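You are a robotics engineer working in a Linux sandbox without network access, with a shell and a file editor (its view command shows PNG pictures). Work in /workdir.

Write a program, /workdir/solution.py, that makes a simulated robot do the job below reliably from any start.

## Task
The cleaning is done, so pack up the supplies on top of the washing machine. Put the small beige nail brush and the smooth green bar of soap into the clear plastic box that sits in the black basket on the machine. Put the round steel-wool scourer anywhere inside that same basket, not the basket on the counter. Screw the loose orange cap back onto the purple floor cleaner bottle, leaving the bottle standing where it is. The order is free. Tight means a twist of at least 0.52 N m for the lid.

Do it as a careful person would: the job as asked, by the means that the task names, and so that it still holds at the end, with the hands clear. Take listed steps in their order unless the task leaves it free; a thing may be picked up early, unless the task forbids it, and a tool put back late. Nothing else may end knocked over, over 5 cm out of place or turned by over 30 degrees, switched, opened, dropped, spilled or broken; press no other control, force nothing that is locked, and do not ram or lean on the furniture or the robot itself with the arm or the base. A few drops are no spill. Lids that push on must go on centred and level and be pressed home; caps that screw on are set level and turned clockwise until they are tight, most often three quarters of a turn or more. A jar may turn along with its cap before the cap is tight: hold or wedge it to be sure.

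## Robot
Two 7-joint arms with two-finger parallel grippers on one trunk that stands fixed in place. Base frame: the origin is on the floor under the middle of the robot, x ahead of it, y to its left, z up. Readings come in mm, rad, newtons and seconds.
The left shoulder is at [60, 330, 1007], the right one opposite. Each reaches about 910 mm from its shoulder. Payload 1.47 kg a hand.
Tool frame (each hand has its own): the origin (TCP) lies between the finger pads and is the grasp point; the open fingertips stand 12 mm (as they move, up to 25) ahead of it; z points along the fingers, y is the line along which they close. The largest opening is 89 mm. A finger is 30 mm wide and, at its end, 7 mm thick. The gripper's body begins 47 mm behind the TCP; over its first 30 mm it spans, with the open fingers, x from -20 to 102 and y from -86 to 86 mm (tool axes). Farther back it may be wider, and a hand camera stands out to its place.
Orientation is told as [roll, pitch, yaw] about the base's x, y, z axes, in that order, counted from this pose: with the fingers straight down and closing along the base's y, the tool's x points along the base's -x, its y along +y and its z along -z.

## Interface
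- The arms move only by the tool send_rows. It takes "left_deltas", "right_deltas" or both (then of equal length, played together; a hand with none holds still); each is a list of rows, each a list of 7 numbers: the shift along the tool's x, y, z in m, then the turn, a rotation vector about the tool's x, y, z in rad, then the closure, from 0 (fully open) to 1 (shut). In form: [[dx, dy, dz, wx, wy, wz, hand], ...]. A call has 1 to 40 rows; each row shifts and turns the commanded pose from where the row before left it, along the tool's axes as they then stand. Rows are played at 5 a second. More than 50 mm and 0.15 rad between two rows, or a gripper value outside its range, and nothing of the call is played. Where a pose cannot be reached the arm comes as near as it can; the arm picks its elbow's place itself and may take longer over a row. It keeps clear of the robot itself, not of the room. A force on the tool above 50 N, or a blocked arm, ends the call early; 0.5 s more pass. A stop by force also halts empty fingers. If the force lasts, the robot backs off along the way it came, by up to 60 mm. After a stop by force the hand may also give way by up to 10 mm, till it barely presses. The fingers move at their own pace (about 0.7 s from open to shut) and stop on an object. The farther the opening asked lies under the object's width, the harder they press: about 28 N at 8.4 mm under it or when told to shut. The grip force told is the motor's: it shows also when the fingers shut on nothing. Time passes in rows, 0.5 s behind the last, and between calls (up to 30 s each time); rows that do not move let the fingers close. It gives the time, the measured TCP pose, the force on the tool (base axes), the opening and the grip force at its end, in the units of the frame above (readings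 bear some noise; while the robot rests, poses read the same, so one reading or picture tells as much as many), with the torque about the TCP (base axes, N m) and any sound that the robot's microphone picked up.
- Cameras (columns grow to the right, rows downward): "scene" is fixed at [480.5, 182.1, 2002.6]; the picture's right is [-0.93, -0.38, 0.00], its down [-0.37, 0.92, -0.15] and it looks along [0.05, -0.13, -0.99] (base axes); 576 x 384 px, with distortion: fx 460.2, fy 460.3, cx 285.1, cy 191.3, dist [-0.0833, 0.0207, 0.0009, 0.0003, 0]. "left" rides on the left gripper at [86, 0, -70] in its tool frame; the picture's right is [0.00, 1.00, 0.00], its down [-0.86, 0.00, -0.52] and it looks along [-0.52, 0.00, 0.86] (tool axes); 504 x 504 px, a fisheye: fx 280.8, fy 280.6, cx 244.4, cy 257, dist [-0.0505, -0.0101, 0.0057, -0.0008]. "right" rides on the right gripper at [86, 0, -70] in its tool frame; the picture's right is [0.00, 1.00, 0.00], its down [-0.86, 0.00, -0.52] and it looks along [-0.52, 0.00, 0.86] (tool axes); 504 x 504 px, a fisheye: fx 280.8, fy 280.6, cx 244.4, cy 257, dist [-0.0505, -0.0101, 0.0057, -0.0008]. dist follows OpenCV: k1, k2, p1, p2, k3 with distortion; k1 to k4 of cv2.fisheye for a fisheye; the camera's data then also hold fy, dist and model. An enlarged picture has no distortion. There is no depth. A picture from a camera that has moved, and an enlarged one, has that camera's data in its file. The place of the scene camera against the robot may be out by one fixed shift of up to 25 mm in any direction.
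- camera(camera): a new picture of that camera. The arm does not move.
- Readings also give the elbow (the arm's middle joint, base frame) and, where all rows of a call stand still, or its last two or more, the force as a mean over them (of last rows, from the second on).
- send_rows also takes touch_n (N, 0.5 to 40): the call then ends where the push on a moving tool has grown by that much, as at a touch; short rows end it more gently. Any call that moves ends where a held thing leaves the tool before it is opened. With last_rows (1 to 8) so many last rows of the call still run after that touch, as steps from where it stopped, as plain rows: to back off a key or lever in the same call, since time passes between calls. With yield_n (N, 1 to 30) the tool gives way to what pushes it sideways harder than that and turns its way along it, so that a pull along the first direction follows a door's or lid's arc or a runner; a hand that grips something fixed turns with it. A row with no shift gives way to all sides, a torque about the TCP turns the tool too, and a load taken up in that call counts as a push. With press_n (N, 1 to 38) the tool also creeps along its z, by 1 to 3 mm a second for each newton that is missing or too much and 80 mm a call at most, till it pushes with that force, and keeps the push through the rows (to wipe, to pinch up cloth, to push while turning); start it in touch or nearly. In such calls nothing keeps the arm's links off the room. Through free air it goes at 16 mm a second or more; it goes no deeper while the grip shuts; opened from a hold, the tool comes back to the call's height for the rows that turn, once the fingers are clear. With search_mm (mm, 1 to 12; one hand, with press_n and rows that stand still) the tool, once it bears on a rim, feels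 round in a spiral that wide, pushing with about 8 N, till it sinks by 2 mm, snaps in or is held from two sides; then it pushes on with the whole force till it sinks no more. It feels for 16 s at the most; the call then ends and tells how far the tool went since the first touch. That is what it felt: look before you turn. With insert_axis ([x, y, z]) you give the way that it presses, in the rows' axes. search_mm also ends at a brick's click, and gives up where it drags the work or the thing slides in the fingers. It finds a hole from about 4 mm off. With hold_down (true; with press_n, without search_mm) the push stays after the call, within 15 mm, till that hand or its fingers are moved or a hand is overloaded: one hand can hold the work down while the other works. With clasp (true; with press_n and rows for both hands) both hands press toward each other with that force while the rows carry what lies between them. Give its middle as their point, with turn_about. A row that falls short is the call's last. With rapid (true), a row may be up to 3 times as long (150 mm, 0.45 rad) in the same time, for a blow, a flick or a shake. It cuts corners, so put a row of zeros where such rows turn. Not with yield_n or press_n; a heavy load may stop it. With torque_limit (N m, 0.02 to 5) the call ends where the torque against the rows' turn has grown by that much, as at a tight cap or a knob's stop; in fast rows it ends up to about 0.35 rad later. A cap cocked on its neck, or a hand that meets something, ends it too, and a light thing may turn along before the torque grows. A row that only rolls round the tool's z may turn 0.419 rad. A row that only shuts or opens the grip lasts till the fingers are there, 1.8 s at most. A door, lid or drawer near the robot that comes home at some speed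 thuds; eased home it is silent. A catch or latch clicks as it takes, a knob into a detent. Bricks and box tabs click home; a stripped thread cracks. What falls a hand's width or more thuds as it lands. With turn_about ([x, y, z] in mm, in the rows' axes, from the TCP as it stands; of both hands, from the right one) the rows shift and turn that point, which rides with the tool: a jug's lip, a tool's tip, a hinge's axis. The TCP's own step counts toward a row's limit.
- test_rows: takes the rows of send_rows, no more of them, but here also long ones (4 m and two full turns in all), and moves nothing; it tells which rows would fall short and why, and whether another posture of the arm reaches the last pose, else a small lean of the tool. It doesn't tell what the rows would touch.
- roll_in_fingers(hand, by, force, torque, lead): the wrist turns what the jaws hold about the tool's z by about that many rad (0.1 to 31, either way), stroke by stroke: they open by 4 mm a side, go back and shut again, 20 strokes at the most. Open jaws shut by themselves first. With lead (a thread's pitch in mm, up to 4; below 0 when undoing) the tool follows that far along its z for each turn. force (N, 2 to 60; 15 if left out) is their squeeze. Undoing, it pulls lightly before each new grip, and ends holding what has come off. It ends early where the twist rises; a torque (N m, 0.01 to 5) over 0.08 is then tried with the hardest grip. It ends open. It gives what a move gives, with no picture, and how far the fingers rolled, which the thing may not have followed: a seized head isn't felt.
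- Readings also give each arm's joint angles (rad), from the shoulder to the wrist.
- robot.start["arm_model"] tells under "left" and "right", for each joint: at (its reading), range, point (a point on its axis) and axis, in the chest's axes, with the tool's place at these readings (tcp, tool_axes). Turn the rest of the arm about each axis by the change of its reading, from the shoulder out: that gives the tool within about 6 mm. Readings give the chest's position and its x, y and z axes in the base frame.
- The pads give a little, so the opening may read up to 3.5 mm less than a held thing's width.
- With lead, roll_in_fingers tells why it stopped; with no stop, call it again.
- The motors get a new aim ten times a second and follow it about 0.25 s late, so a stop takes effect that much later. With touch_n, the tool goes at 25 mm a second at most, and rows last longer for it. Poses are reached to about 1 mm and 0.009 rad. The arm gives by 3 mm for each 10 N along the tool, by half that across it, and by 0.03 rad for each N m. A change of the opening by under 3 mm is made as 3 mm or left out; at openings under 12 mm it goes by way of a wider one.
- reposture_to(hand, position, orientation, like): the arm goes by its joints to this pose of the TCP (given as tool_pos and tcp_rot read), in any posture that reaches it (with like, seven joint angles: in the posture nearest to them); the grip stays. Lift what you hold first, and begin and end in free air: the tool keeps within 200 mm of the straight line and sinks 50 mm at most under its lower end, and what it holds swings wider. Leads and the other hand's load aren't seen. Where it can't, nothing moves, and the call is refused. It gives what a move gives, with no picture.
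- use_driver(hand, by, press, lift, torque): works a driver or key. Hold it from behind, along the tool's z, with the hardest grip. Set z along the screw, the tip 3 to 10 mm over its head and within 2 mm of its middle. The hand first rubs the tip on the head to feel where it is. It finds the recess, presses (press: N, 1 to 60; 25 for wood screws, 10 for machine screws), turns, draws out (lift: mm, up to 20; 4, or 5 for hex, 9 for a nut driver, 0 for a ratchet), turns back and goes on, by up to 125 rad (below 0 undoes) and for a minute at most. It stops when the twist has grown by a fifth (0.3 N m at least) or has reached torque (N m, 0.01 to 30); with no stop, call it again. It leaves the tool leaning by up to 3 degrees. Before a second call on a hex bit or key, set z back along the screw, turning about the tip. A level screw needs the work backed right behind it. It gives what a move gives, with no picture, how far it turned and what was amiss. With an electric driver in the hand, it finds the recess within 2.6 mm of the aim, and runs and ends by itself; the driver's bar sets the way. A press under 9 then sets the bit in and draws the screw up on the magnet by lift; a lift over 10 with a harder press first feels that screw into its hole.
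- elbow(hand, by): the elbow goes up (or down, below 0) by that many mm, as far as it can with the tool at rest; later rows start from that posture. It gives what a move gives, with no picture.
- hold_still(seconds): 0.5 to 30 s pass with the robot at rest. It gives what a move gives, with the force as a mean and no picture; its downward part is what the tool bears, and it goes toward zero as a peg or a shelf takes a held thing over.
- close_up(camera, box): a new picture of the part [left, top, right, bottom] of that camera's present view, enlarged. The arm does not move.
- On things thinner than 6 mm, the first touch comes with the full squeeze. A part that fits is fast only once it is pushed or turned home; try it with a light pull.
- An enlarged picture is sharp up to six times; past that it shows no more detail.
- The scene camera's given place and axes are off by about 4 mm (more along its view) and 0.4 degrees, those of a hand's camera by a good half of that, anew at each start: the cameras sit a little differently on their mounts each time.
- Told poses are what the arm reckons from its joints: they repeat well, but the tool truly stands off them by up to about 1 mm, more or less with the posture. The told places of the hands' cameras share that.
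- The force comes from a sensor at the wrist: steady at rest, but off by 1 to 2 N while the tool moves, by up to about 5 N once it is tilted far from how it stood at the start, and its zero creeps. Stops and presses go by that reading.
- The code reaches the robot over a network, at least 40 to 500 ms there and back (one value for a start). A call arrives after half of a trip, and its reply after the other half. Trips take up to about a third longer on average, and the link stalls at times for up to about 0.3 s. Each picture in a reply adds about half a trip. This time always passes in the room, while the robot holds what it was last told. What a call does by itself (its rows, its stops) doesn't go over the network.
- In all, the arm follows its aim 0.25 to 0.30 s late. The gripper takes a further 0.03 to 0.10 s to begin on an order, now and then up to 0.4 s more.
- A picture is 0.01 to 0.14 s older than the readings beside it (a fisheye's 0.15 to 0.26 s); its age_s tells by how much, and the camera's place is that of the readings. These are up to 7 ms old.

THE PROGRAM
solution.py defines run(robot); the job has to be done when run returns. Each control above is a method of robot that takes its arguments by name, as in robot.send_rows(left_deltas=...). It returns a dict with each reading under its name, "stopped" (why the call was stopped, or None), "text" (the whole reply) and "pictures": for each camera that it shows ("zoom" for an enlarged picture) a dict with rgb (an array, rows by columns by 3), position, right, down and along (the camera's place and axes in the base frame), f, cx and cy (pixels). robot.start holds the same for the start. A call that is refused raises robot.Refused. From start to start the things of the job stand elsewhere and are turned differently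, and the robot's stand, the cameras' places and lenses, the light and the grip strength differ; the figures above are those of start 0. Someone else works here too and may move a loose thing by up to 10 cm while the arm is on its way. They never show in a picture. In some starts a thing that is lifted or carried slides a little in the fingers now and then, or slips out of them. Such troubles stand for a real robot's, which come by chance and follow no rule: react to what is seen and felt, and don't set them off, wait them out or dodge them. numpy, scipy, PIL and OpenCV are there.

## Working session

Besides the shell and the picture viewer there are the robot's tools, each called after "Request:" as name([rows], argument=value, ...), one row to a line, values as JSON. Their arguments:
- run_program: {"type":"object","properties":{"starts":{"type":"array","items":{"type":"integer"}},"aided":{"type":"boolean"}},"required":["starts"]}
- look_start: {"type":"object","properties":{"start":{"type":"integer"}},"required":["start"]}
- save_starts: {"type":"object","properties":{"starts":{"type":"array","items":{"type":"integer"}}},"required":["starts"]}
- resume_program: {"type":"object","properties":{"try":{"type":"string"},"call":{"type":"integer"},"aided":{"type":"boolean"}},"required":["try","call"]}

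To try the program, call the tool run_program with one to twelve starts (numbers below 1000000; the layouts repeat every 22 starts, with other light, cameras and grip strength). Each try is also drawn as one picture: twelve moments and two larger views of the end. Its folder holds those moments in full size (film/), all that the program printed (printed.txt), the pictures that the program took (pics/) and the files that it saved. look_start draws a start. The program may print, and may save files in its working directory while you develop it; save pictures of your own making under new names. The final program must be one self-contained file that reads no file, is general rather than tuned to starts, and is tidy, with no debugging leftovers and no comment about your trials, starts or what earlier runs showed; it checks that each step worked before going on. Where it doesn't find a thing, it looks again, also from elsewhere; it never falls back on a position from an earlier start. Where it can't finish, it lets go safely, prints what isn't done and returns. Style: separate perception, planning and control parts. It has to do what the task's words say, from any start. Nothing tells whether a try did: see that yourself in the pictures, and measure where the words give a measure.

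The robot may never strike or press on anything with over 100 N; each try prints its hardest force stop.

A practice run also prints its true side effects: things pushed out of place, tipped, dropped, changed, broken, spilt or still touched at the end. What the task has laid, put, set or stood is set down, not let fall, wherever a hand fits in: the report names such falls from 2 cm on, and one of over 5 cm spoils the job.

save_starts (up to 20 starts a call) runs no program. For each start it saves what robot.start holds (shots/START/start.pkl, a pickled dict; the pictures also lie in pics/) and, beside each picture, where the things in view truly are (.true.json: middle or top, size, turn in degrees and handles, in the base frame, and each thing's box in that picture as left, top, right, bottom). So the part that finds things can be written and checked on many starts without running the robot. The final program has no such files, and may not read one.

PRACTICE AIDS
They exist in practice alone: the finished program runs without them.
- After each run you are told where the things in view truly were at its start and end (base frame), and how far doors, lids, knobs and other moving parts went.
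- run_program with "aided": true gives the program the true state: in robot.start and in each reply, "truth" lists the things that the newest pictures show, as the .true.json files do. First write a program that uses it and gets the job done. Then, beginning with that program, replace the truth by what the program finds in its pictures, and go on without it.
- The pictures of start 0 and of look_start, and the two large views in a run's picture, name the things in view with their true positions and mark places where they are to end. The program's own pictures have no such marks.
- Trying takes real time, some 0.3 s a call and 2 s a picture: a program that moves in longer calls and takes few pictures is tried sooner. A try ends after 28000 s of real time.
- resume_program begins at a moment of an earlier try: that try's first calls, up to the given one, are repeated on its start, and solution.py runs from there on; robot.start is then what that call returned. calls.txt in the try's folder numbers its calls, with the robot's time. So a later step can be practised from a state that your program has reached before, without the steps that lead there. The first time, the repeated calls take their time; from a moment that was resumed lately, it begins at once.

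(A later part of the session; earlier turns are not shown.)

View /workdir/pics/scenes0.png

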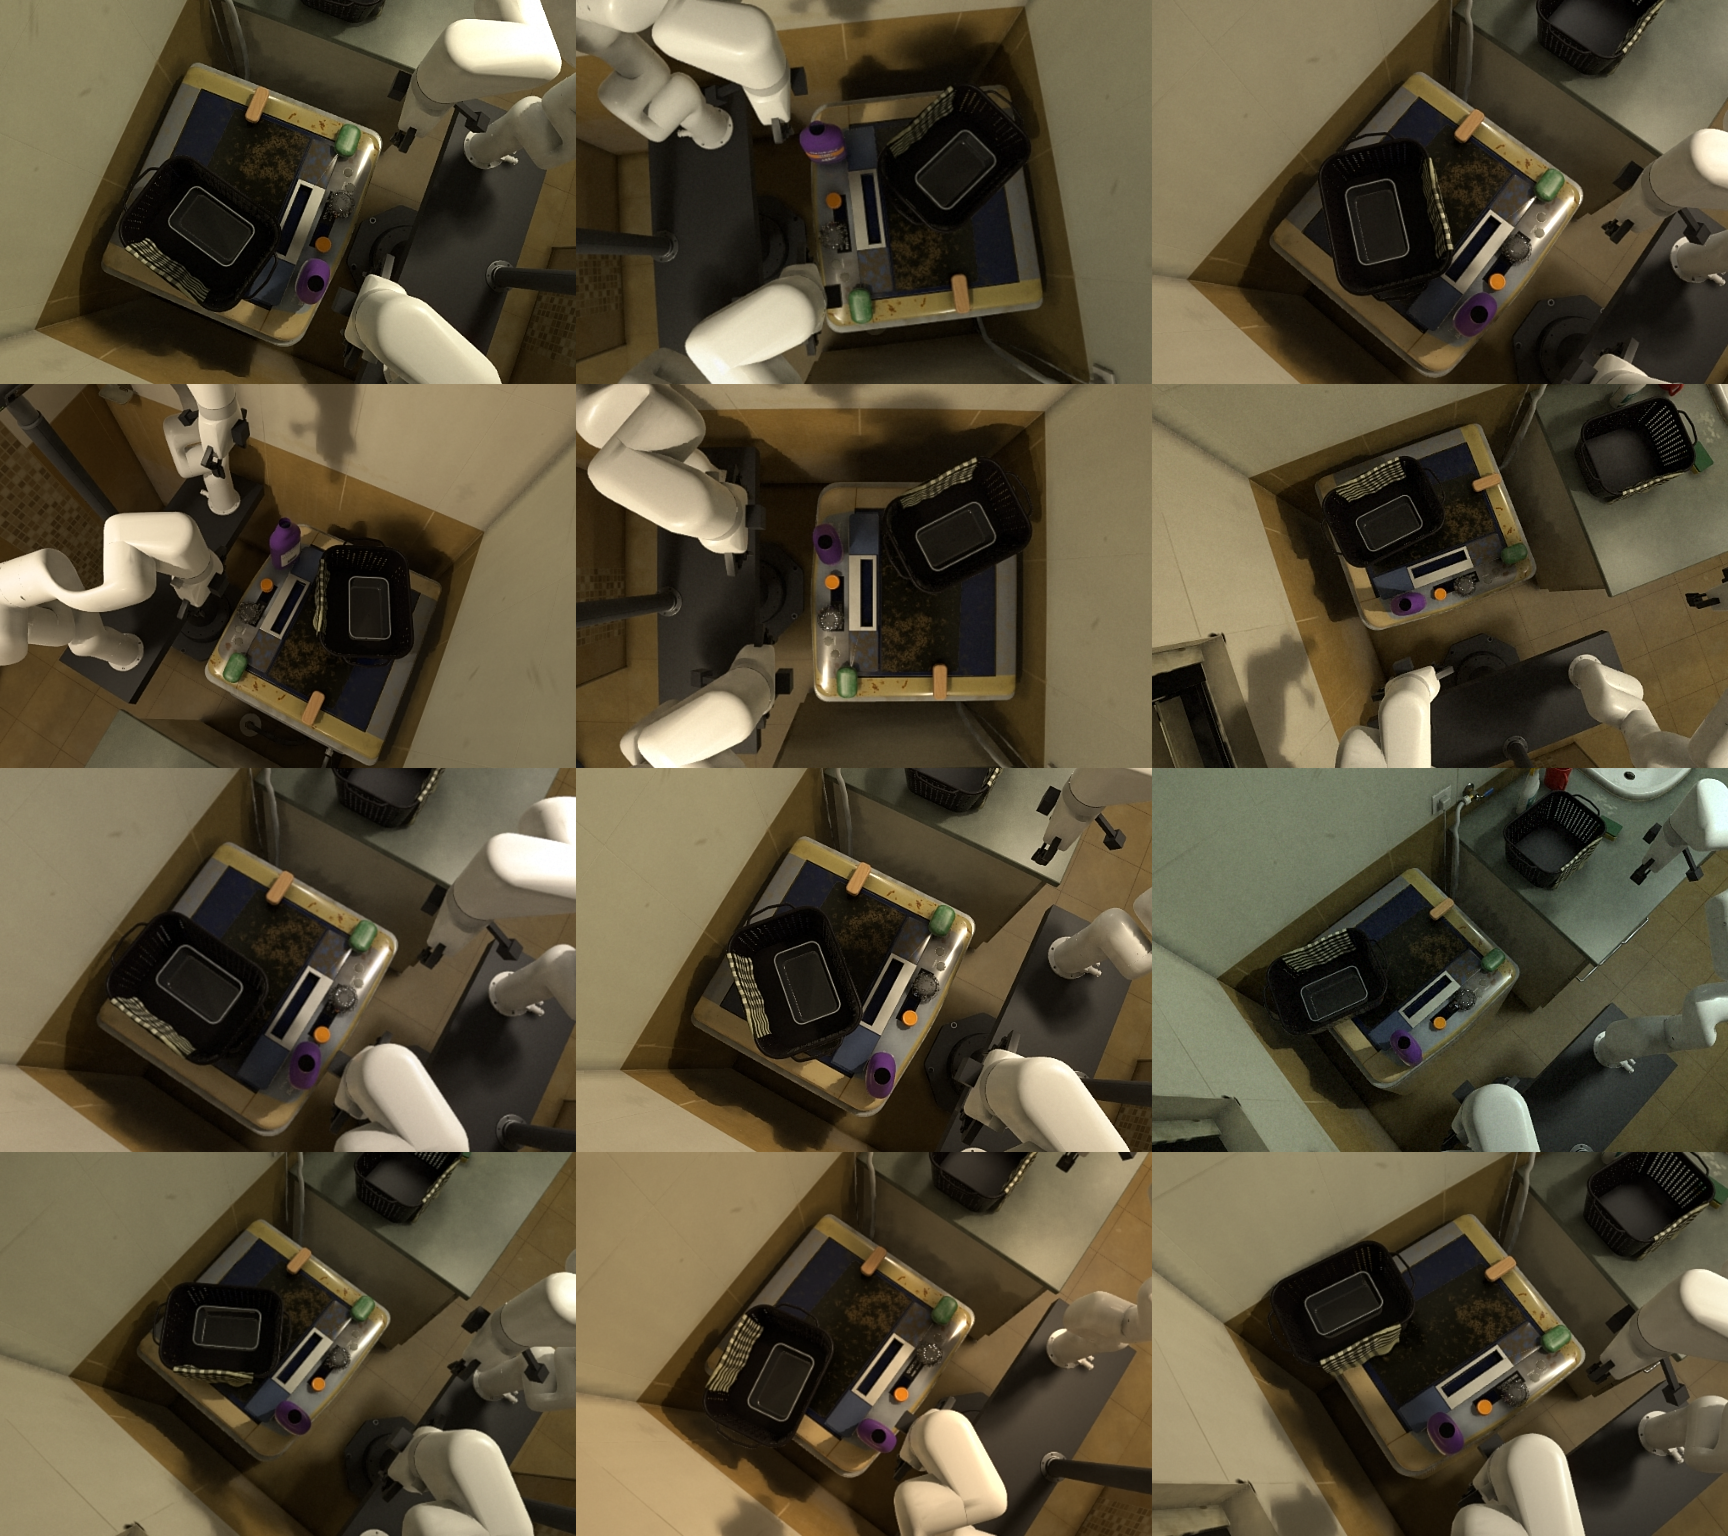

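View /workdir/pics/scenes1.png

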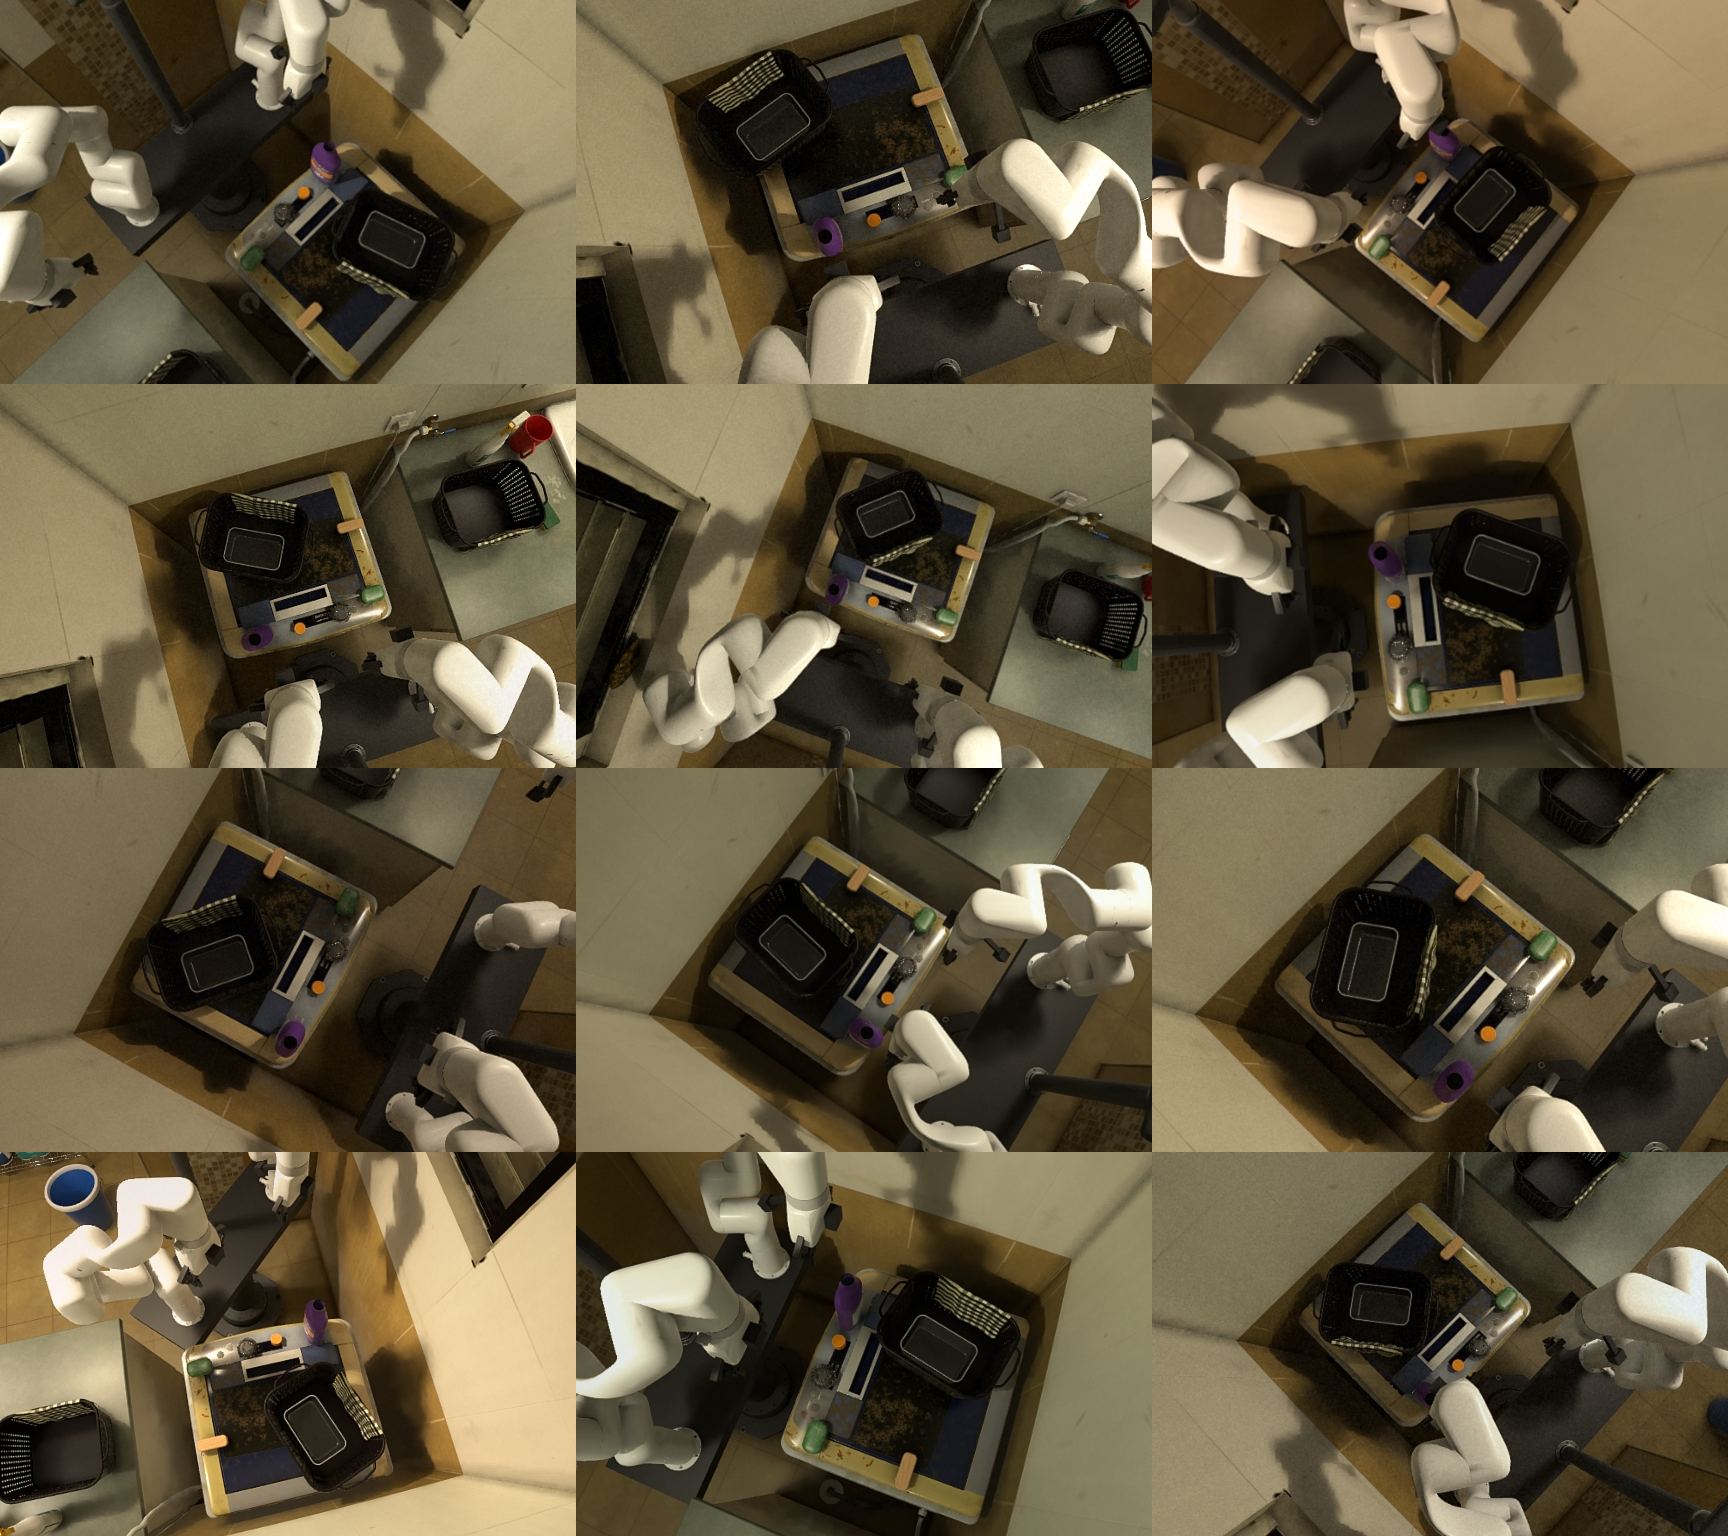

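```bash
cd /workdir; python3 -c "
from PIL import Image
im=Image.new('RGB',(504*3,504*2))
for i,(s,c) in enumerate([(0,'left'),(1,'left'),(21,'left'),(0,'right'),(14,'left'),(21,'right')]):
    im.paste(Image.open(f'shots/{s}/pics/000_{c}.png'),((i%3)*504,(i//3)*504))
im.save(f'pics/hands0.png')
"; cat shots/21/pics/000_left.true.json; echo; cat shots/14/pics/000_left.true.json
```

```text
{"time_s": 0.0, "things": [{"name": "nail brush", "centre": [446.0, -672.0, 867.0], "size": [95.0, 36.0, 34.0], "yaw": 45.0, "tilt": 0, "foot_top_z": [850.0, 884.0], "box": [-23, 230, 1, 263]}, {"name": "clear box", "top": [693.0, -467.0, 858.0], "size": [169.0, 99.0], "yaw": 155.0}, {"name": "bar of soap", "centre": [267.0, -495.0, 867.0], "size": [87.0, 57.0, 30.0], "yaw": 47.0, "tilt": 5, "foot_top_z": [848.0, 886.0], "box": [-10, 141, 28, 193]}, {"name": "steel scourer", "centre": [366.0, -355.0, 867.0], "size": [74.0, 74.0, 35.0], "yaw": 55.0, "tilt": 0, "foot_top_z": [850.0, 885.0], "box": [43, 183, 80, 225]}, {"name": "spare basket", "centre": [705.0, -446.0, 923.0], "size": [383.0, 262.0, 146.0], "yaw": 155.0, "tilt": 0, "foot_top_z": [850.0, 996.0], "handles": [[874.0, -524.0, 992.0], [537.0, -367.0, 992.0]], "box": [8, 276, 129, 413]}, {"name": "cleaner bottle", "centre": [520.0, -179.0, 975.0], "size": [100.0, 62.0, 248.0], "yaw": -45.0, "tilt": 2, "foot_top_z": [849.0, 1101.0], "box": [109, 252, 179, 342]}, {"name": "washer power button", "centre": [308.0, -382.0, 850.0], "handles": [[308.0, -382.0, 852.0]], "moves": "slides", "axis": [0.0, 0.0, -1.0], "now": -0.0, "shut_open": [0.0, 2.0], "box": [44, 168, 56, 183]}, {"name": "washer start button", "centre": [297.0, -420.0, 850.0], "handles": [[297.0, -420.0, 852.0]], "moves": "slides", "axis": [0.0, 0.0, -1.0], "now": -0.0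, "shut_open": [0.0, 2.0], "box": [31, 165, 43, 181]}, {"name": "lid", "centre": [431.0, -276.0, 862.0], "size": [40.0, 40.0, 24.0], "yaw": -45.0, "tilt": 0, "foot_top_z": [850.0, 874.0], "box": [90, 220, 113, 245]}]}
{"time_s": 0.0, "things": [{"name": "nail brush", "centre": [690.0, -210.0, 867.0], "size": [95.0, 36.0, 34.0], "yaw": 90.0, "tilt": 0, "foot_top_z": [850.0, 884.0], "box": [74, 307, 111, 329]}, {"name": "clear box", "top": [615.0, 129.0, 858.0], "size": [169.0, 99.0], "yaw": 86.0}, {"name": "bar of soap", "centre": [439.0, -212.0, 867.0], "size": [87.0, 57.0, 30.0], "yaw": 92.0, "tilt": 5, "foot_top_z": [848.0, 886.0], "box": [41, 202, 78, 235]}, {"name": "steel scourer", "centre": [401.0, -54.0, 867.0], "size": [74.0, 74.0, 35.0], "yaw": -119.0, "tilt": 0, "foot_top_z": [850.0, 885.0], "box": [102, 168, 147, 216]}, {"name": "spare basket", "centre": [639.0, 125.0, 923.0], "size": [383.0, 262.0, 146.0], "yaw": 86.0, "tilt": 0, "foot_top_z": [850.0, 996.0], "handles": [[627.0, -61.0, 992.0], [651.0, 311.0, 992.0]], "box": [129, 254, 349, 389]}, {"name": "cleaner bottle", "centre": [394.0, 190.0, 975.0], "size": [100.0, 62.0, 248.0], "yaw": 0.0, "tilt": 2, "foot_top_z": [849.0, 1101.0], "box": [253, 152, 323, 271]}, {"name": "lid", "centre": [400.0, 60.0, 862.0], "size": [40.0, 40.0, 24.0], "yaw": 0.0, "tilt": 0, "foot_top_z": [850.0, 874.0], "box": [177, 172, 205, 200]}, {"name": "washer power button", "centre": [388.0, -102.0, 850.0], "handles": [[388.0, -102.0, 852.0]], "moves": "slides", "axis": [0.0, 0.0, -1.0], "now": -0.0, "shut_open": [0.0, 2.0], "box": [96, 177, 109, 193]}, {"name": "washer start button", "centre": [407.0, -137.0, 850.0], "handles": [[407.0, -137.0, 852.0]], "moves": "slides", "axis": [0.0, 0.0, -1.0], "now": -0.0, "shut_open": [0.0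, 2.0], "box": [82, 189, 96, 205]}, {"name": "clear plastic box", "centre": [615.0, 129.0, 887.0], "size": [185.0, 115.0, 66.0], "yaw": 86.0, "tilt": 0, "foot_top_z": [854.0, 920.0], "box": [180, 270, 293, 339]}]}
```

View /workdir/pics/hands0.png

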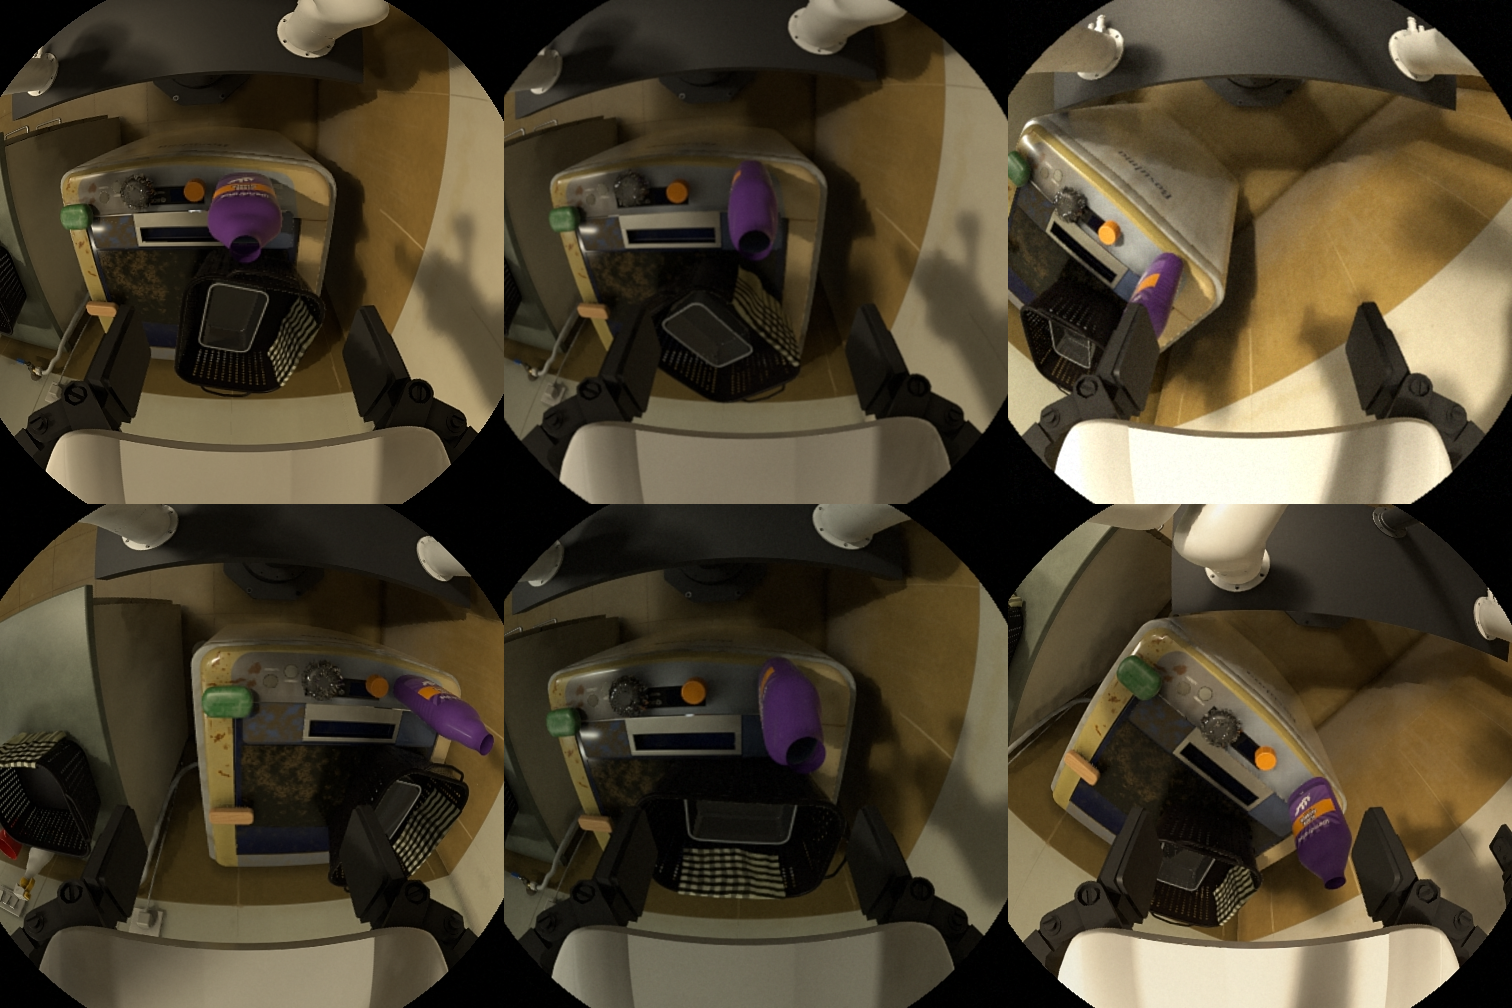

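```bash
mkdir -p /workdir/dev && cd /workdir && cat > dev/base.py <<'E'
import numpy as np, pickle, time, os
from scipy.spatial.transform import Rotation as Rot
R0=np.diag([-1.,1.,-1.])
def rpy2R(r): return Rot.from_euler('xyz',r).as_matrix()@R0
def R2rpy(R): return Rot.from_matrix(R@R0.T).as_euler('xyz')
class B:
    def __init__(s,robot):
        s.r=robot; s.st=dict(robot.start); s.cl={'left':0.,'right':0.}; s.n=0
    def up(s,rep):
        s.st.update({k:v for k,v in rep.items() if k!='pictures'}); return rep
    def pose(s,h): return np.array(s.st[h+'_tool_pos']),rpy2R(s.st[h+'_tcp_rot'])
    def rows(s,h,p1,R1,step=40,ang=.12,cl=None):
        p,R=s.pose(h); p1=np.array(p1,float)
        if cl is not None: s.cl[h]=cl
        w=Rot.from_matrix(R.T@R1).as_rotvec()
        n=int(max(1,np.ceil(np.linalg.norm(p1-p)/step),np.ceil(np.linalg.norm(w)/ang)))
        out=[]
        for i in range(n):
            out.append([*(R.T@(p1-p)/n/1000),*(w/n),s.cl[h]]); R=R@Rot.from_rotvec(w/n).as_matrix()
        return [[float(x) for x in r] for r in out]
    def move(s,h,p1,R1=None,step=40,ang=.12,cl=None,**k):
        if R1 is None: R1=s.pose(h)[1]
        rows=s.rows(h,p1,R1,step,ang,cl)
        for i in range(0,len(rows),40):
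            rep=s.up(s.r.send_rows(**{h+'_deltas':rows[i:i+40]},**k))
            if rep['stopped']: print('STOPPED',rep['stopped']); break
        print('move',h,np.round(p1),'->',s.st[h+'_tool_pos'],s.st[h+'_tcp_rot'],s.st[h+'_joint angles'],s.st[h+'_elbow'],list(rep.get('pictures',{})))
        return rep
    def grip(s,h,cl):
        s.cl[h]=cl
        return s.up(s.r.send_rows(**{h+'_deltas':[[0,0,0,0,0,0,cl]]}))
    def save(s,name,rep):
        pickle.dump(rep,open(name+'.pkl','wb'))
E
cat dev/base.py > solution.py; cat >> solution.py <<'E'
def run(robot):
    b=B(robot)
    print(os.getcwd(), [a for a in dir(robot) if not a.startswith('_')])
    rep=robot.close_up(camera='scene',box=[110,140,300,330]); print(rep['text']); b.save('z0',rep)
    print({k:(v if k!='rgb' else v.shape) for k,v in rep['pictures']['zoom'].items()}, list(rep))
    rep=robot.close_up(camera='scene',box=[290,110,390,310]); print({k:(v if k!='rgb' else v.shape) for k,v in rep['pictures']['zoom'].items()})
    rep=robot.close_up(camera='right',box=[380,150,504,270]); print({k:(v if k!='rgb' else v.shape) for k,v in rep['pictures']['zoom'].items()})
    rep=b.move('left',[700,190,1200],rpy2R([0,-.3,0])); print(rep['text'], list(rep))
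    rep=robot.camera(camera='left'); b.save('l1',rep); print(rep['text'])
    rep=robot.close_up(camera='left',box=[100,50,400,350]); b.save('l1z',rep)
    rep=robot.test_rows(left_deltas=[[-.3,0,0,0,0,0,0]]); print(rep)
    rep=robot.test_rows(left_deltas=[[0.05,0,0,0,0,0,0]]); print(rep)
    b.move('left',[450,200,1280],rpy2R([0,0,0]))
    b.move('right',[470,-80,1000],rpy2R([0,0,0]))
    rep=robot.camera(camera='right'); b.save('r1',rep)
    rep=robot.close_up(camera='right',box=[150,50,450,350]); b.save('r1z',rep)
    b.move('right',[680,-160,1000],rpy2R([0,0,0]))
    rep=robot.camera(camera='right'); b.save('r2',rep)
    rep=robot.close_up(camera='right',box=[150,150,350,350]); b.save('r2z',rep)
    for c in (.2,.4,.6,.8,1.,0):
        rep=b.grip('right',c); print(c,rep['right_gripper_width'],rep['right_finger_force'],rep['time_s'])
E
```

```text
(no output)
```

Request:
run_program(starts=[0], aided=true)

```text
start 0: the program ran to its end; ended at 24 s after 21 calls; force stops 0; side effects: none; picture: runs/003_start0/film.png
truly, at the start (base frame, mm): nail brush middle [690.0, -160.0, 867.0], turned 90.0 degrees; clear box top [668.0, 173.0, 858.0], turned 167.0 degrees; bar of soap middle [439.0, -161.0, 868.0], turned 92.0 degrees; steel scourer middle [397.0, -1.0, 867.0], turned 67.0 degrees; spare basket middle [676.0, 195.0, 923.0], turned 167.0 degrees; cleaner bottle middle [400.0, 200.0, 974.0], turned -89.0 degrees; washer start button middle [407.0, -87.0, 850.0], slid to -0.0 (shut 0.0, open 2.0); washer power button middle [388.0, -52.0, 850.0], slid to -0.0 (shut 0.0, open 2.0); lid middle [400.0, 110.0, 862.0], turned 0.0 degrees
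truly, at the end (base frame, mm): nail brush middle [690.0, -160.0, 867.0], turned 90.0 degrees; clear box top [668.0, 173.0, 858.0], turned 167.0 degrees; bar of soap middle [439.0, -161.0, 868.0], turned 92.0 degrees; steel scourer middle [397.0, -1.0, 867.0], turned 67.0 degrees; spare basket middle [676.0, 195.0, 923.0], turned 167.0 degrees; washing machine lid middle [652.0, 79.0, 843.0], turned to -0.0 degrees (shut 0.0, open 98.0); washer start button middle [407.0, -87.0, 850.0], slid to -0.0 (shut 0.0, open 2.0); washing machine plug middle [938.0, -385.0, 1030.0], turned -90.0 degrees; washer power button middle [388.0, -52.0, 850.0], slid to -0.0 (shut 0.0, open 2.0); clear plastic box middle [668.0, 173.0, 887.0], turned 167.0 degrees; lid middle [400.0, 110.0, 862.0], turned 0.0 degrees; inlet hose middle [856.0, -379.0, 697.0]; washer water valve middle [891.0, -550.0, 980.0], turned to -0.0 degrees (shut 0.0, open 90.0); spare checked cloth middle [715.0, 311.0, 933.0], its own corners [[817.0, 291.0, 861.0], [622.0, 337.0, 859.0], [614.0, 315.0, 894.0], [810.0, 261.0, 895.0]], 17% lying open
truly, parts that move: washer start button slides from 0 (shut) to 2 (open) mm: -0 at the start, -0 to -0 on the way, -0 at the end; washer power button slides from 0 (shut) to 2 (open) mm: -0 at the start, -0 to -0 on the way, -0 at the end; washing machine lid turns from 0 (shut) to 98 (open) degrees: -0 at the start, -0 to -0 on the way, -0 at the end; washer water valve turns from 0 (shut) to 90 (open) degrees: -0 at the start, -0 to -0 on the way, -0 at the end
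'', 'truth': [{'name': 'nail brush', 'centre': [690.0, -160.0, 867.0], 'size': [95.0, 36.0, 34.0], 'yaw': 90.0, 'tilt': 0, 'foot_top_z': [850.0, 884.0]}, {'name': 'clear box', 'top': [668.0, 173.0, 858.0], 'size': [169.0, 99.0], 'yaw': 167.0}, {'name': 'bar of soap', 'centre': [439.0, -161.0, 868.0], 'size': [87.0, 57.0, 30.0], 'yaw': 92.0, 'tilt': 5, 'foot_top_z': [848.0, 887.0]}, {'name': 'steel scourer', 'centre': [397.0, -1.0, 867.0], 'size': [74.0, 74.0, 35.0], 'yaw': 67.0, 'tilt': 0, 'foot_top_z': [850.0, 885.0]}, {'name': 'spare basket', 'centre': [676.0, 195.0, 923.0], 'size': [383.0, 262.0, 146.0], 'yaw': 167.0, 'tilt': 0, 'foot_top_z': [850.0, 996.0], 'handles': [[857.0, 152.0, 992.0], [495.0, 238.0, 992.0]]}, {'name': 'cleaner bottle', 'centre': [400.0, 200.0, 974.0], 'size': [100.0, 62.0, 248.0], 'yaw': -89.0, 'tilt': 0, 'foot_top_z': [850.0, 1098.0]}, {'name': 'spare checked cloth', 'centre': [715.0, 311.0, 933.0], 'corners': [[610.0, 345.0, 985.0], [614.0, 315.0, 894.0], [810.0, 261.0, 895.0], [819.0, 295.0, 953.0]], 'top_z': 992.0, 'own_corners': [[817.0, 291.0, 861.0], [622.0, 337.0, 859.0], [614.0, 315.0, 894.0], [810.0, 261.0, 895.0]], 'lies_open': 0.17}, {'name': 'clear plastic box', 'centre': [668.0, 173.0, 887.0], 'size': [185.0, 115.0, 66.0], 'yaw': 167.0, 'tilt': 0, 'foot_top_z': [854.0, 920.0]}, {'name': 'washing machine lid', 'centre': [652.0, 79.0, 843.0], 'handles': [[468.0, 80.0, 852.0]], 'moves': 'turns', 'axis': [0.0, 1.0, 0.0], 'pivot': [841.0, 80.0, 845.0], 'now': -0.0, 'shut_open': [0.0, 98.0]}, {'name': 'washer start button', 'centre': [407.0, -87.0, 850.0], 'handles': [[407.0, -87.0, 852.0]], 'moves': 'slides', 'axis': [0.0, 0.0, -1.0], 'now': -0.0, 'shut_open': [0.0, 2.0]}, {'name': 'washer power button', 'centre': [388.0, -52.0, 850.0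], 'handles': [[388.0, -52.0, 852.0]], 'moves': 'slides', 'axis': [0.0, 0.0, -1.0], 'now': -0.0, 'shut_open': [0.0, 2.0]}], 'pictures': {}}
move left [ 450  200 1280] -> [450.8, 199.7, 1278.8] [0.002, 0.002, 0.0] [0.646, 0.068, -0.356, 1.016, 0.026, 2.065, -2.84] [125.8, 302.9, 1296.1] []
move right [ 470  -80 1000] -> [470.0, -80.4, 1000.5] [0.0, 0.002, -0.001] [0.873, 0.017, -0.328, 1.925, 0.007, 1.203, -2.599] [108.0, -299.0, 1299.0] []
move right [ 680 -160 1000] -> [679.5, -159.0, 1000.3] [0.0, 0.0, 0.001] [0.501, 0.672, -0.405, 1.04, 0.25, 1.471, -2.99] [263.0, -242.0, 1206.0] []
0.2 70.8 0.1 17.8
0.4 52.8 0.1 19.1
0.6 36.0 0.0 20.2
0.8 18.0 0.0 21.5
1.0 0.0 22.6 22.6
0 88.8 0.0 24.2
```

```bash
cd /workdir/runs/003_start0; ls . pics; cut -c1-700 printed.txt | head -70; cut -c1-200 calls.txt
```

```text
.:
calls.txt
film
film.png
l1.pkl
l1z.pkl
pics
printed.txt
r1.pkl
r1z.pkl
r2.pkl
r2z.pkl
solution.py
z0.pkl

pics:
000_left.json
000_left.png
000_right.json
000_right.png
000_scene.json
000_scene.png
001_zoom.json
001_zoom.png
002_zoom.json
002_zoom.png
003_zoom.json
003_zoom.png
005_left.json
005_left.png
006_zoom.json
006_zoom.png
013_right.json
013_right.png
014_zoom.json
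014_zoom.png
016_right.json
016_right.png
017_zoom.json
017_zoom.png
/workdir/runs/003_start0 ['Refused', 'start']
1.99 times; it has an f, cx and cy of its own
{'position': array([ 480.5,  182.1, 2002.6]), 'right': array([-0.9262, -0.377 ,  0.    ]), 'down': array([-0.373 ,  0.9164, -0.1452]), 'along': array([ 0.0547, -0.1345, -0.9894]), 'f': 914.2, 'cx': 450.3, 'cy': 103.3, 'age_s': 0.108, 'rgb': (384, 576, 3)} ['stopped', 'text', '1.99 times; it has an f, cx and cy of its own', 'truth', 'pictures']
{'position': array([ 480.5,  182.1, 2002.6]), 'right': array([-0.9262, -0.377 ,  0.    ]), 'down': array([-0.373 ,  0.9164, -0.1452]), 'along': array([ 0.0547, -0.1345, -0.9894]), 'f': 876.4, 'cx': 182.4, 'cy': 155.9, 'age_s': 0.077, 'rgb': (384, 576, 3)}
{'position': array([ 281.9, -132.9, 1319. ]), 'right': array([-4.0e-04,  1.0e+00, -1.3e-03]), 'down': array([0.8558, 0.001 , 0.5173]), 'along': array([ 0.5173, -0.001 , -0.8558]), 'f': 438.7, 'cx': -233.9, 'cy': 387.7, 'age_s': 0.224, 'rgb': (504, 504, 3)}
move left [ 700  190 1200] -> [690.7, 189.9, 1202.7] [0.0, -0.298, 0.0] [0.361, 0.705, -0.421, 0.436, 0.25, 1.733, -2.988] [279.0, 270.0, 1199.0] []
time_s: 4.6
left_tool_pos: [690.7, 189.9, 1202.7]
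left_tcp_rot: [0.0, -0.298, 0.0]
left_wrist_force: [-0.1, 0.2, 0.0]
left_ft_torque: [-0.04, -0.03, -0.02]
left_gripper_width: 88.8
left_finger_force: 0.0
left_joint angles: [0.361, 0.705, -0.421, 0.436, 0.25, 1.733, -2.988]
left_elbow: [279.0, 270.0, 1199.0]
left hand out of reach, approached as far as the arm can: row 10 (row 10: the arm is stretched; short by 9.0 mm and 0.0 rad)
right_tool_pos: [368.4, -132.5, 1248.9]
right_tcp_rot: [0.0, 0.0, 0.001]
right_wrist_force: [0.1, -0.2, -0.1]
right_ft_torque: [0.02, 0.01, -0.01]
right_gripper_width: 88.8
right_finger_force: 0.1
right_joint angles: [0.939, -0.202, -0.293, 1.408, -0.063, 1.927, -2.512]
right_elbow: [67.0, -347.1, 1303.9]
left joints allow a turn about the tool's z of: [0.0, -6.109]
chest position: [-0.0, 0.0, 1007.1]
chest axes: [[1.0, 0.0, 0.0], [0.0, 1.0, 0.0], [0.0, 0.0, 1.0]] ['stopped', 'text', 'time_s', 'left_tool_pos', 'left_tcp_rot', 'left_wrist_force', 'left_ft_torque', 'left_gripper_width', 'left_finger_force', 'left_joint angles', 'left_elbow', 'left hand out of reach, approached as far as the arm can', 'right_tool_pos', 'right_tcp_rot', 'right_wrist_force', 'right_ft_torque', 'right_gripper_width', 'right_finger_force', 'right_joint angles', 'right_elbow', "left joints allow a turn about the tool's z of", 'chest position', 'chest axes', 'truth', 'pictures']
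taken
{'stopped': None, 'text': 'left hand would fall short: row 1 (row 1: the arm is stretched; short by 300.0 mm and 0.0 rad; no clear posture reaches the last pose from here)', 'left hand would fall short': 'row 1 (row 1: the arm is stretched; short by 300.0 mm and 0.0 rad; no clear posture reaches the last pose from here)', 'truth': [{'name': 'nail brush', 'centre': [690.0, -160.0, 867.0], 'size': [95.0, 36.0, 34.0], 'yaw': 90.0, 'tilt': 0, 'foot_top_z': [850.0, 884.0]}, {'name': 'clear box', 'top': [668.0, 173.0, 858.0], 'size': [169.0, 99.0], 'yaw': 167.0}, {'name': 'bar of soap', 'centre': [439.0, -161.0, 868.0], 'size': [87.0, 57.0, 30.0], 'yaw': 92.0, 'tilt': 5, 'foot_top_z': [848.0, 887.
{'stopped': None, 'text': 'every row is in reach', 'every row is in reach': '', 'truth': [{'name': 'nail brush', 'centre': [690.0, -160.0, 867.0], 'size': [95.0, 36.0, 34.0], 'yaw': 90.0, 'tilt': 0, 'foot_top_z': [850.0, 884.0]}, {'name': 'clear box', 'top': [668.0, 173.0, 858.0], 'size': [169.0, 99.0], 'yaw': 167.0}, {'name': 'bar of soap', 'centre': [439.0, -161.0, 868.0], 'size': [87.0, 57.0, 30.0], 'yaw': 92.0, 'tilt': 5, 'foot_top_z': [848.0, 887.0]}, {'name': 'steel scourer', 'centre': [397.0, -1.0, 867.0], 'size': [74.0, 74.0, 35.0], 'yaw': 67.0, 'tilt': 0, 'foot_top_z': [850.0, 885.0]}, {'name': 'spare basket', 'centre': [676.0, 195.0, 923.0], 'size': [383.0, 262.0, 146.0], 'yaw': 16
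move left [ 450  200 1280] -> [450.8, 199.7, 1278.8] [0.002, 0.002, 0.0] [0.646, 0.068, -0.356, 1.016, 0.026, 2.065, -2.84] [125.8, 302.9, 1296.1] []
move right [ 470  -80 1000] -> [470.0, -80.4, 1000.5] [0.0, 0.002, -0.001] [0.873, 0.017, -0.328, 1.925, 0.007, 1.203, -2.599] [108.0, -299.0, 1299.0] []
move right [ 680 -160 1000] -> [679.5, -159.0, 1000.3] [0.0, 0.0, 0.001] [0.501, 0.672, -0.405, 1.04, 0.25, 1.471, -2.99] [263.0, -242.0, 1206.0] []
0.2 70.8 0.1 17.8
0.4 52.8 0.1 19.1
0.6 36.0 0.0 20.2
0.8 18.0 0.0 21.5
1.0 0.0 22.6 22.6
0 88.8 0.0 24.2
1 0.1 s close_up
2 0.5 s close_up
3 0.9 s close_up
4 4.6 s send_rows
5 4.8 s camera
6 5.3 s close_up
7 5.8 s test_rows
8 6.1 s test_rows
9 9.0 s send_rows
10 11.3 s send_rows
11 11.5 s camera
12 11.9 s close_up
13 14.8 s send_rows
14 15.1 s camera
15 15.5 s close_up
16 17.8 s send_rows
17 19.1 s send_rows
18 20.2 s send_rows
19 21.5 s send_rows
20 22.6 s send_rows
21 24.2 s send_rows
```

```bash
cd /workdir; cat > dev/mont.py <<'E'
import sys
from PIL import Image
def mont(out,files,cols=3,scale=1.0):
    ims=[Image.open(f).convert('RGB') for f in files]
    ims=[i.resize((int(i.width*scale),int(i.height*scale)),Image.LANCZOS) for i in ims]
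    w=max(i.width for i in ims);h=max(i.height for i in ims)
    im=Image.new('RGB',(w*cols,h*((len(ims)+cols-1)//cols)))
    for k,i in enumerate(ims): im.paste(i,((k%cols)*w,(k//cols)*h))
    im.save(out)
if __name__=='__main__': mont(sys.argv[1],sys.argv[4:],int(sys.argv[2]),float(sys.argv[3]))
E
P=runs/003_start0/pics; python3 dev/mont.py pics/m.png 3 1 $P/001_zoom.png $P/003_zoom.png $P/006_zoom.png $P/013_right.png $P/014_zoom.png $P/017_zoom.png
```

```text
(no output)
```

View /workdir/pics/m.png

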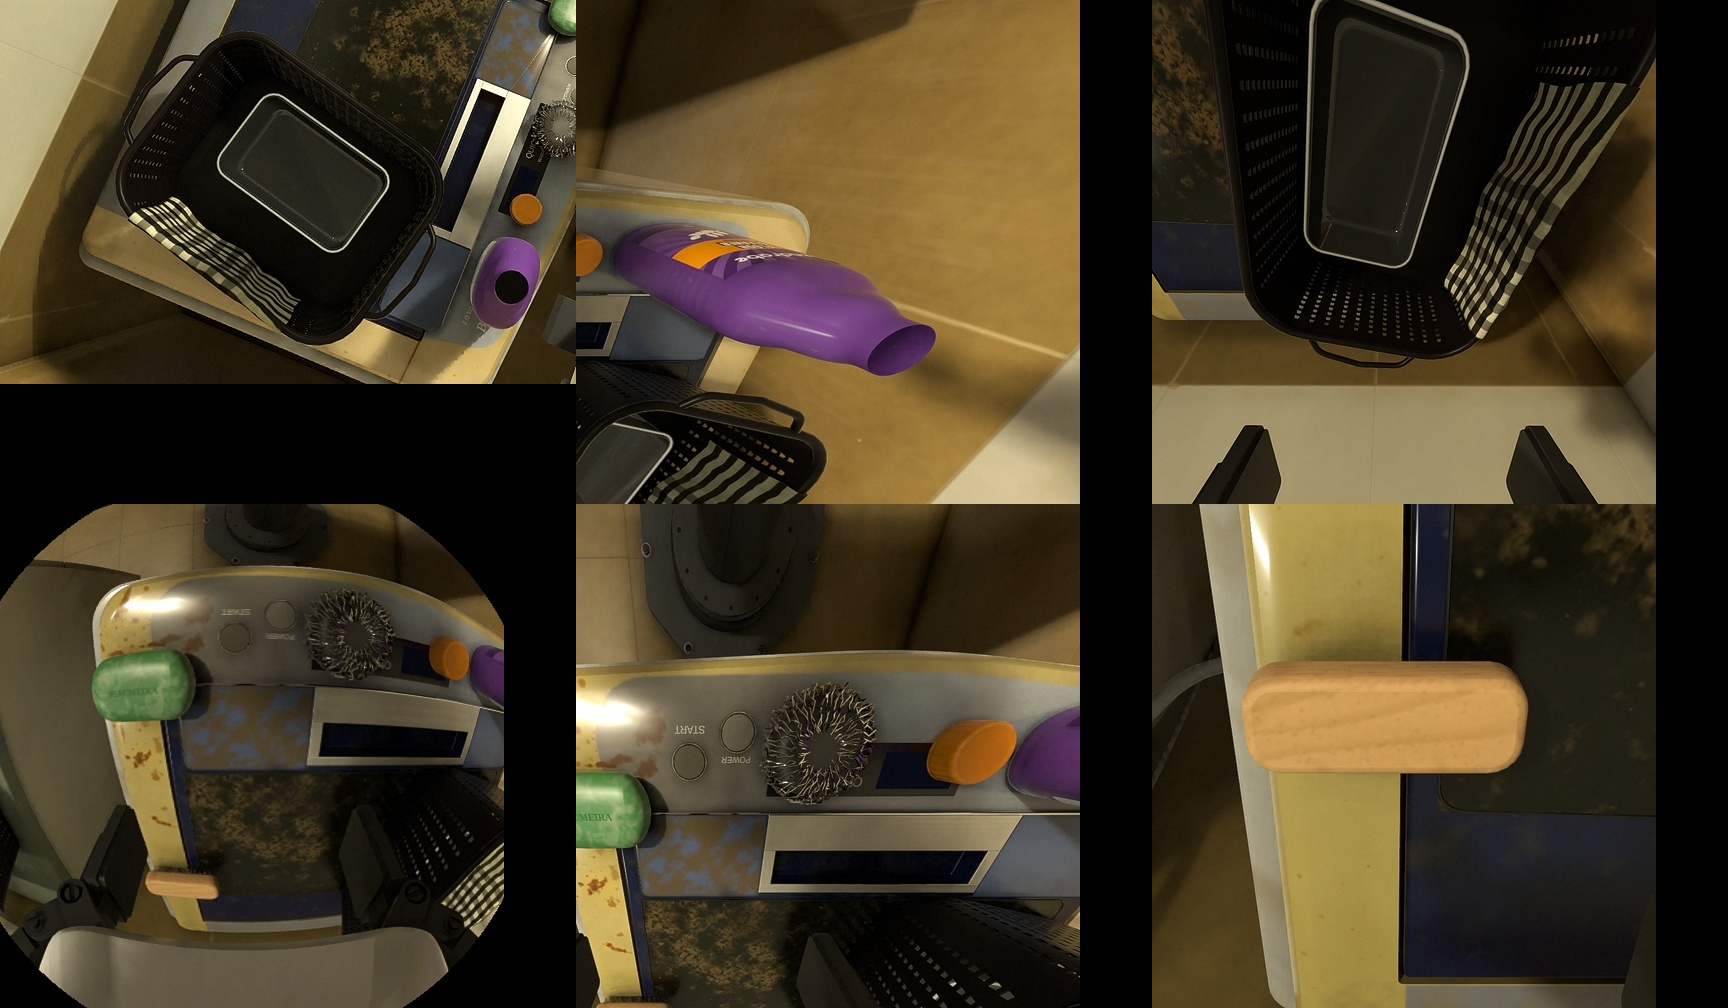

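```bash
cd /workdir; cat dev/base.py > solution.py; cat >> solution.py <<'E'
def run(robot):
    b=B(robot)
    b.move('right',[450,-200,1150],rpy2R([0,0,0]))
    # left camera looks along -y
    # tool z toward -y, tilted up by 31 deg so the camera axis is level
    Rl=rpy2R([-np.pi/2+.2,0,0])
    b.move('left',[440,50,1250],Rl)
    rep=robot.camera(camera='left'); b.save('a0',rep)
    print(b.st['right_tool_pos'],b.st['right_tcp_rot'])
    import cv2
    def zoom(name,pt,half):
        p=robot.camera(camera='left')['pictures']['left'] if False else cam
        d=np.array(pt)-p['position']; v=np.array([d@p['right'],d@p['down'],d@p['along']])
        th=np.arctan2(np.hypot(v[0],v[1]),v[2]); u=v[:2]/np.hypot(v[0],v[1])*th*p['f']+[p['cx'],p['cy']]
        r=robot.close_up(camera='left',box=[int(u[0]-half),int(u[1]-half),int(u[0]+half),int(u[1]+half)])
        r['pose']=b.pose('right'); r['w']=b.st['right_gripper_width']; r['q']=b.st['right_joint angles']; b.save(name,r)
    cam=rep['pictures']['left']
    zoom('side',[430,-200,1250],130)
    b.move('right',[400,-200,1200],rpy2R([0,0,np.pi/2]))
    for k,c in enumerate((0,.3,.6,1)):
        b.grip('right',c)
        zoom('front%d'%k,[400,-200,1240],80)
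    b.grip('right',0)
    zoom('frontall',[400,-200,1300],150)
    r=robot.camera(camera='scene')
E
```

```text
(no output)
```

Request:
run_program(starts=[0])

```text
start 0: the program crashed; ended at 5 s after 4 calls; force stops 0; side effects: none; picture: runs/004_start0/film.png
truly, at the start (base frame, mm): nail brush middle [690.0, -160.0, 867.0], turned 90.0 degrees; clear box top [668.0, 173.0, 858.0], turned 167.0 degrees; bar of soap middle [439.0, -161.0, 868.0], turned 92.0 degrees; steel scourer middle [397.0, -1.0, 867.0], turned 67.0 degrees; spare basket middle [676.0, 195.0, 923.0], turned 167.0 degrees; cleaner bottle middle [400.0, 200.0, 974.0], turned -89.0 degrees; washer start button middle [407.0, -87.0, 850.0], slid to -0.0 (shut 0.0, open 2.0); washer power button middle [388.0, -52.0, 850.0], slid to -0.0 (shut 0.0, open 2.0); lid middle [400.0, 110.0, 862.0], turned 0.0 degrees
truly, at the end (base frame, mm): nail brush middle [690.0, -160.0, 867.0], turned 90.0 degrees; clear box top [668.0, 173.0, 858.0], turned 167.0 degrees; bar of soap middle [439.0, -161.0, 868.0], turned 92.0 degrees; steel scourer middle [397.0, -1.0, 867.0], turned 67.0 degrees; spare basket middle [676.0, 195.0, 923.0], turned 167.0 degrees; cleaner bottle middle [400.0, 200.0, 974.0], turned -89.0 degrees; washer start button middle [407.0, -87.0, 850.0], slid to -0.0 (shut 0.0, open 2.0); washer power button middle [388.0, -52.0, 850.0], slid to -0.0 (shut 0.0, open 2.0); lid middle [400.0, 110.0, 862.0], turned 0.0 degrees
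truly, parts that move: washer start button slides from 0 (shut) to 2 (open) mm: -0 at the start, -0 to -0 on the way, -0 at the end; washer power button slides from 0 (shut) to 2 (open) mm: -0 at the start, -0 to -0 on the way, -0 at the end
move right [ 450 -200 1150] -> [450.1, -199.9, 1150.2] [0.0, 0.002, 0.001] [0.843, -0.211, -0.443, 1.714, -0.089, 1.621, -2.738] [66.9, -356.0, 1303.0] []
STOPPED stopped in row 9 (left hand): the arm was blocked (forearm on something outside); the commanded pose is now the measured one
move left [ 440   50 1250] -> [398.2, 111.2, 1263.6] [-0.805, 0.0, -0.004] [1.005, -0.518, -0.572, 1.852, 0.45, 1.372, -2.709] [27.0, 434.8, 1282.9] []
[449.9, -200.6, 1150.2] [0.0, 0.0, 0.001]
Traceback (most recent call last):
  File "solution.py", line 51, in run
    zoom('side',[430,-200,1250],130)
    ~~~~^^^^^^^^^^^^^^^^^^^^^^^^^^^^
  File "solution.py", line 48, in zoom
    r=robot.close_up(camera='left',box=[int(u[0]-half),int(u[1]-half),int(u[0]+half),int(u[1]+half)])
Refused: -44 is not a number from 0 to 504
```

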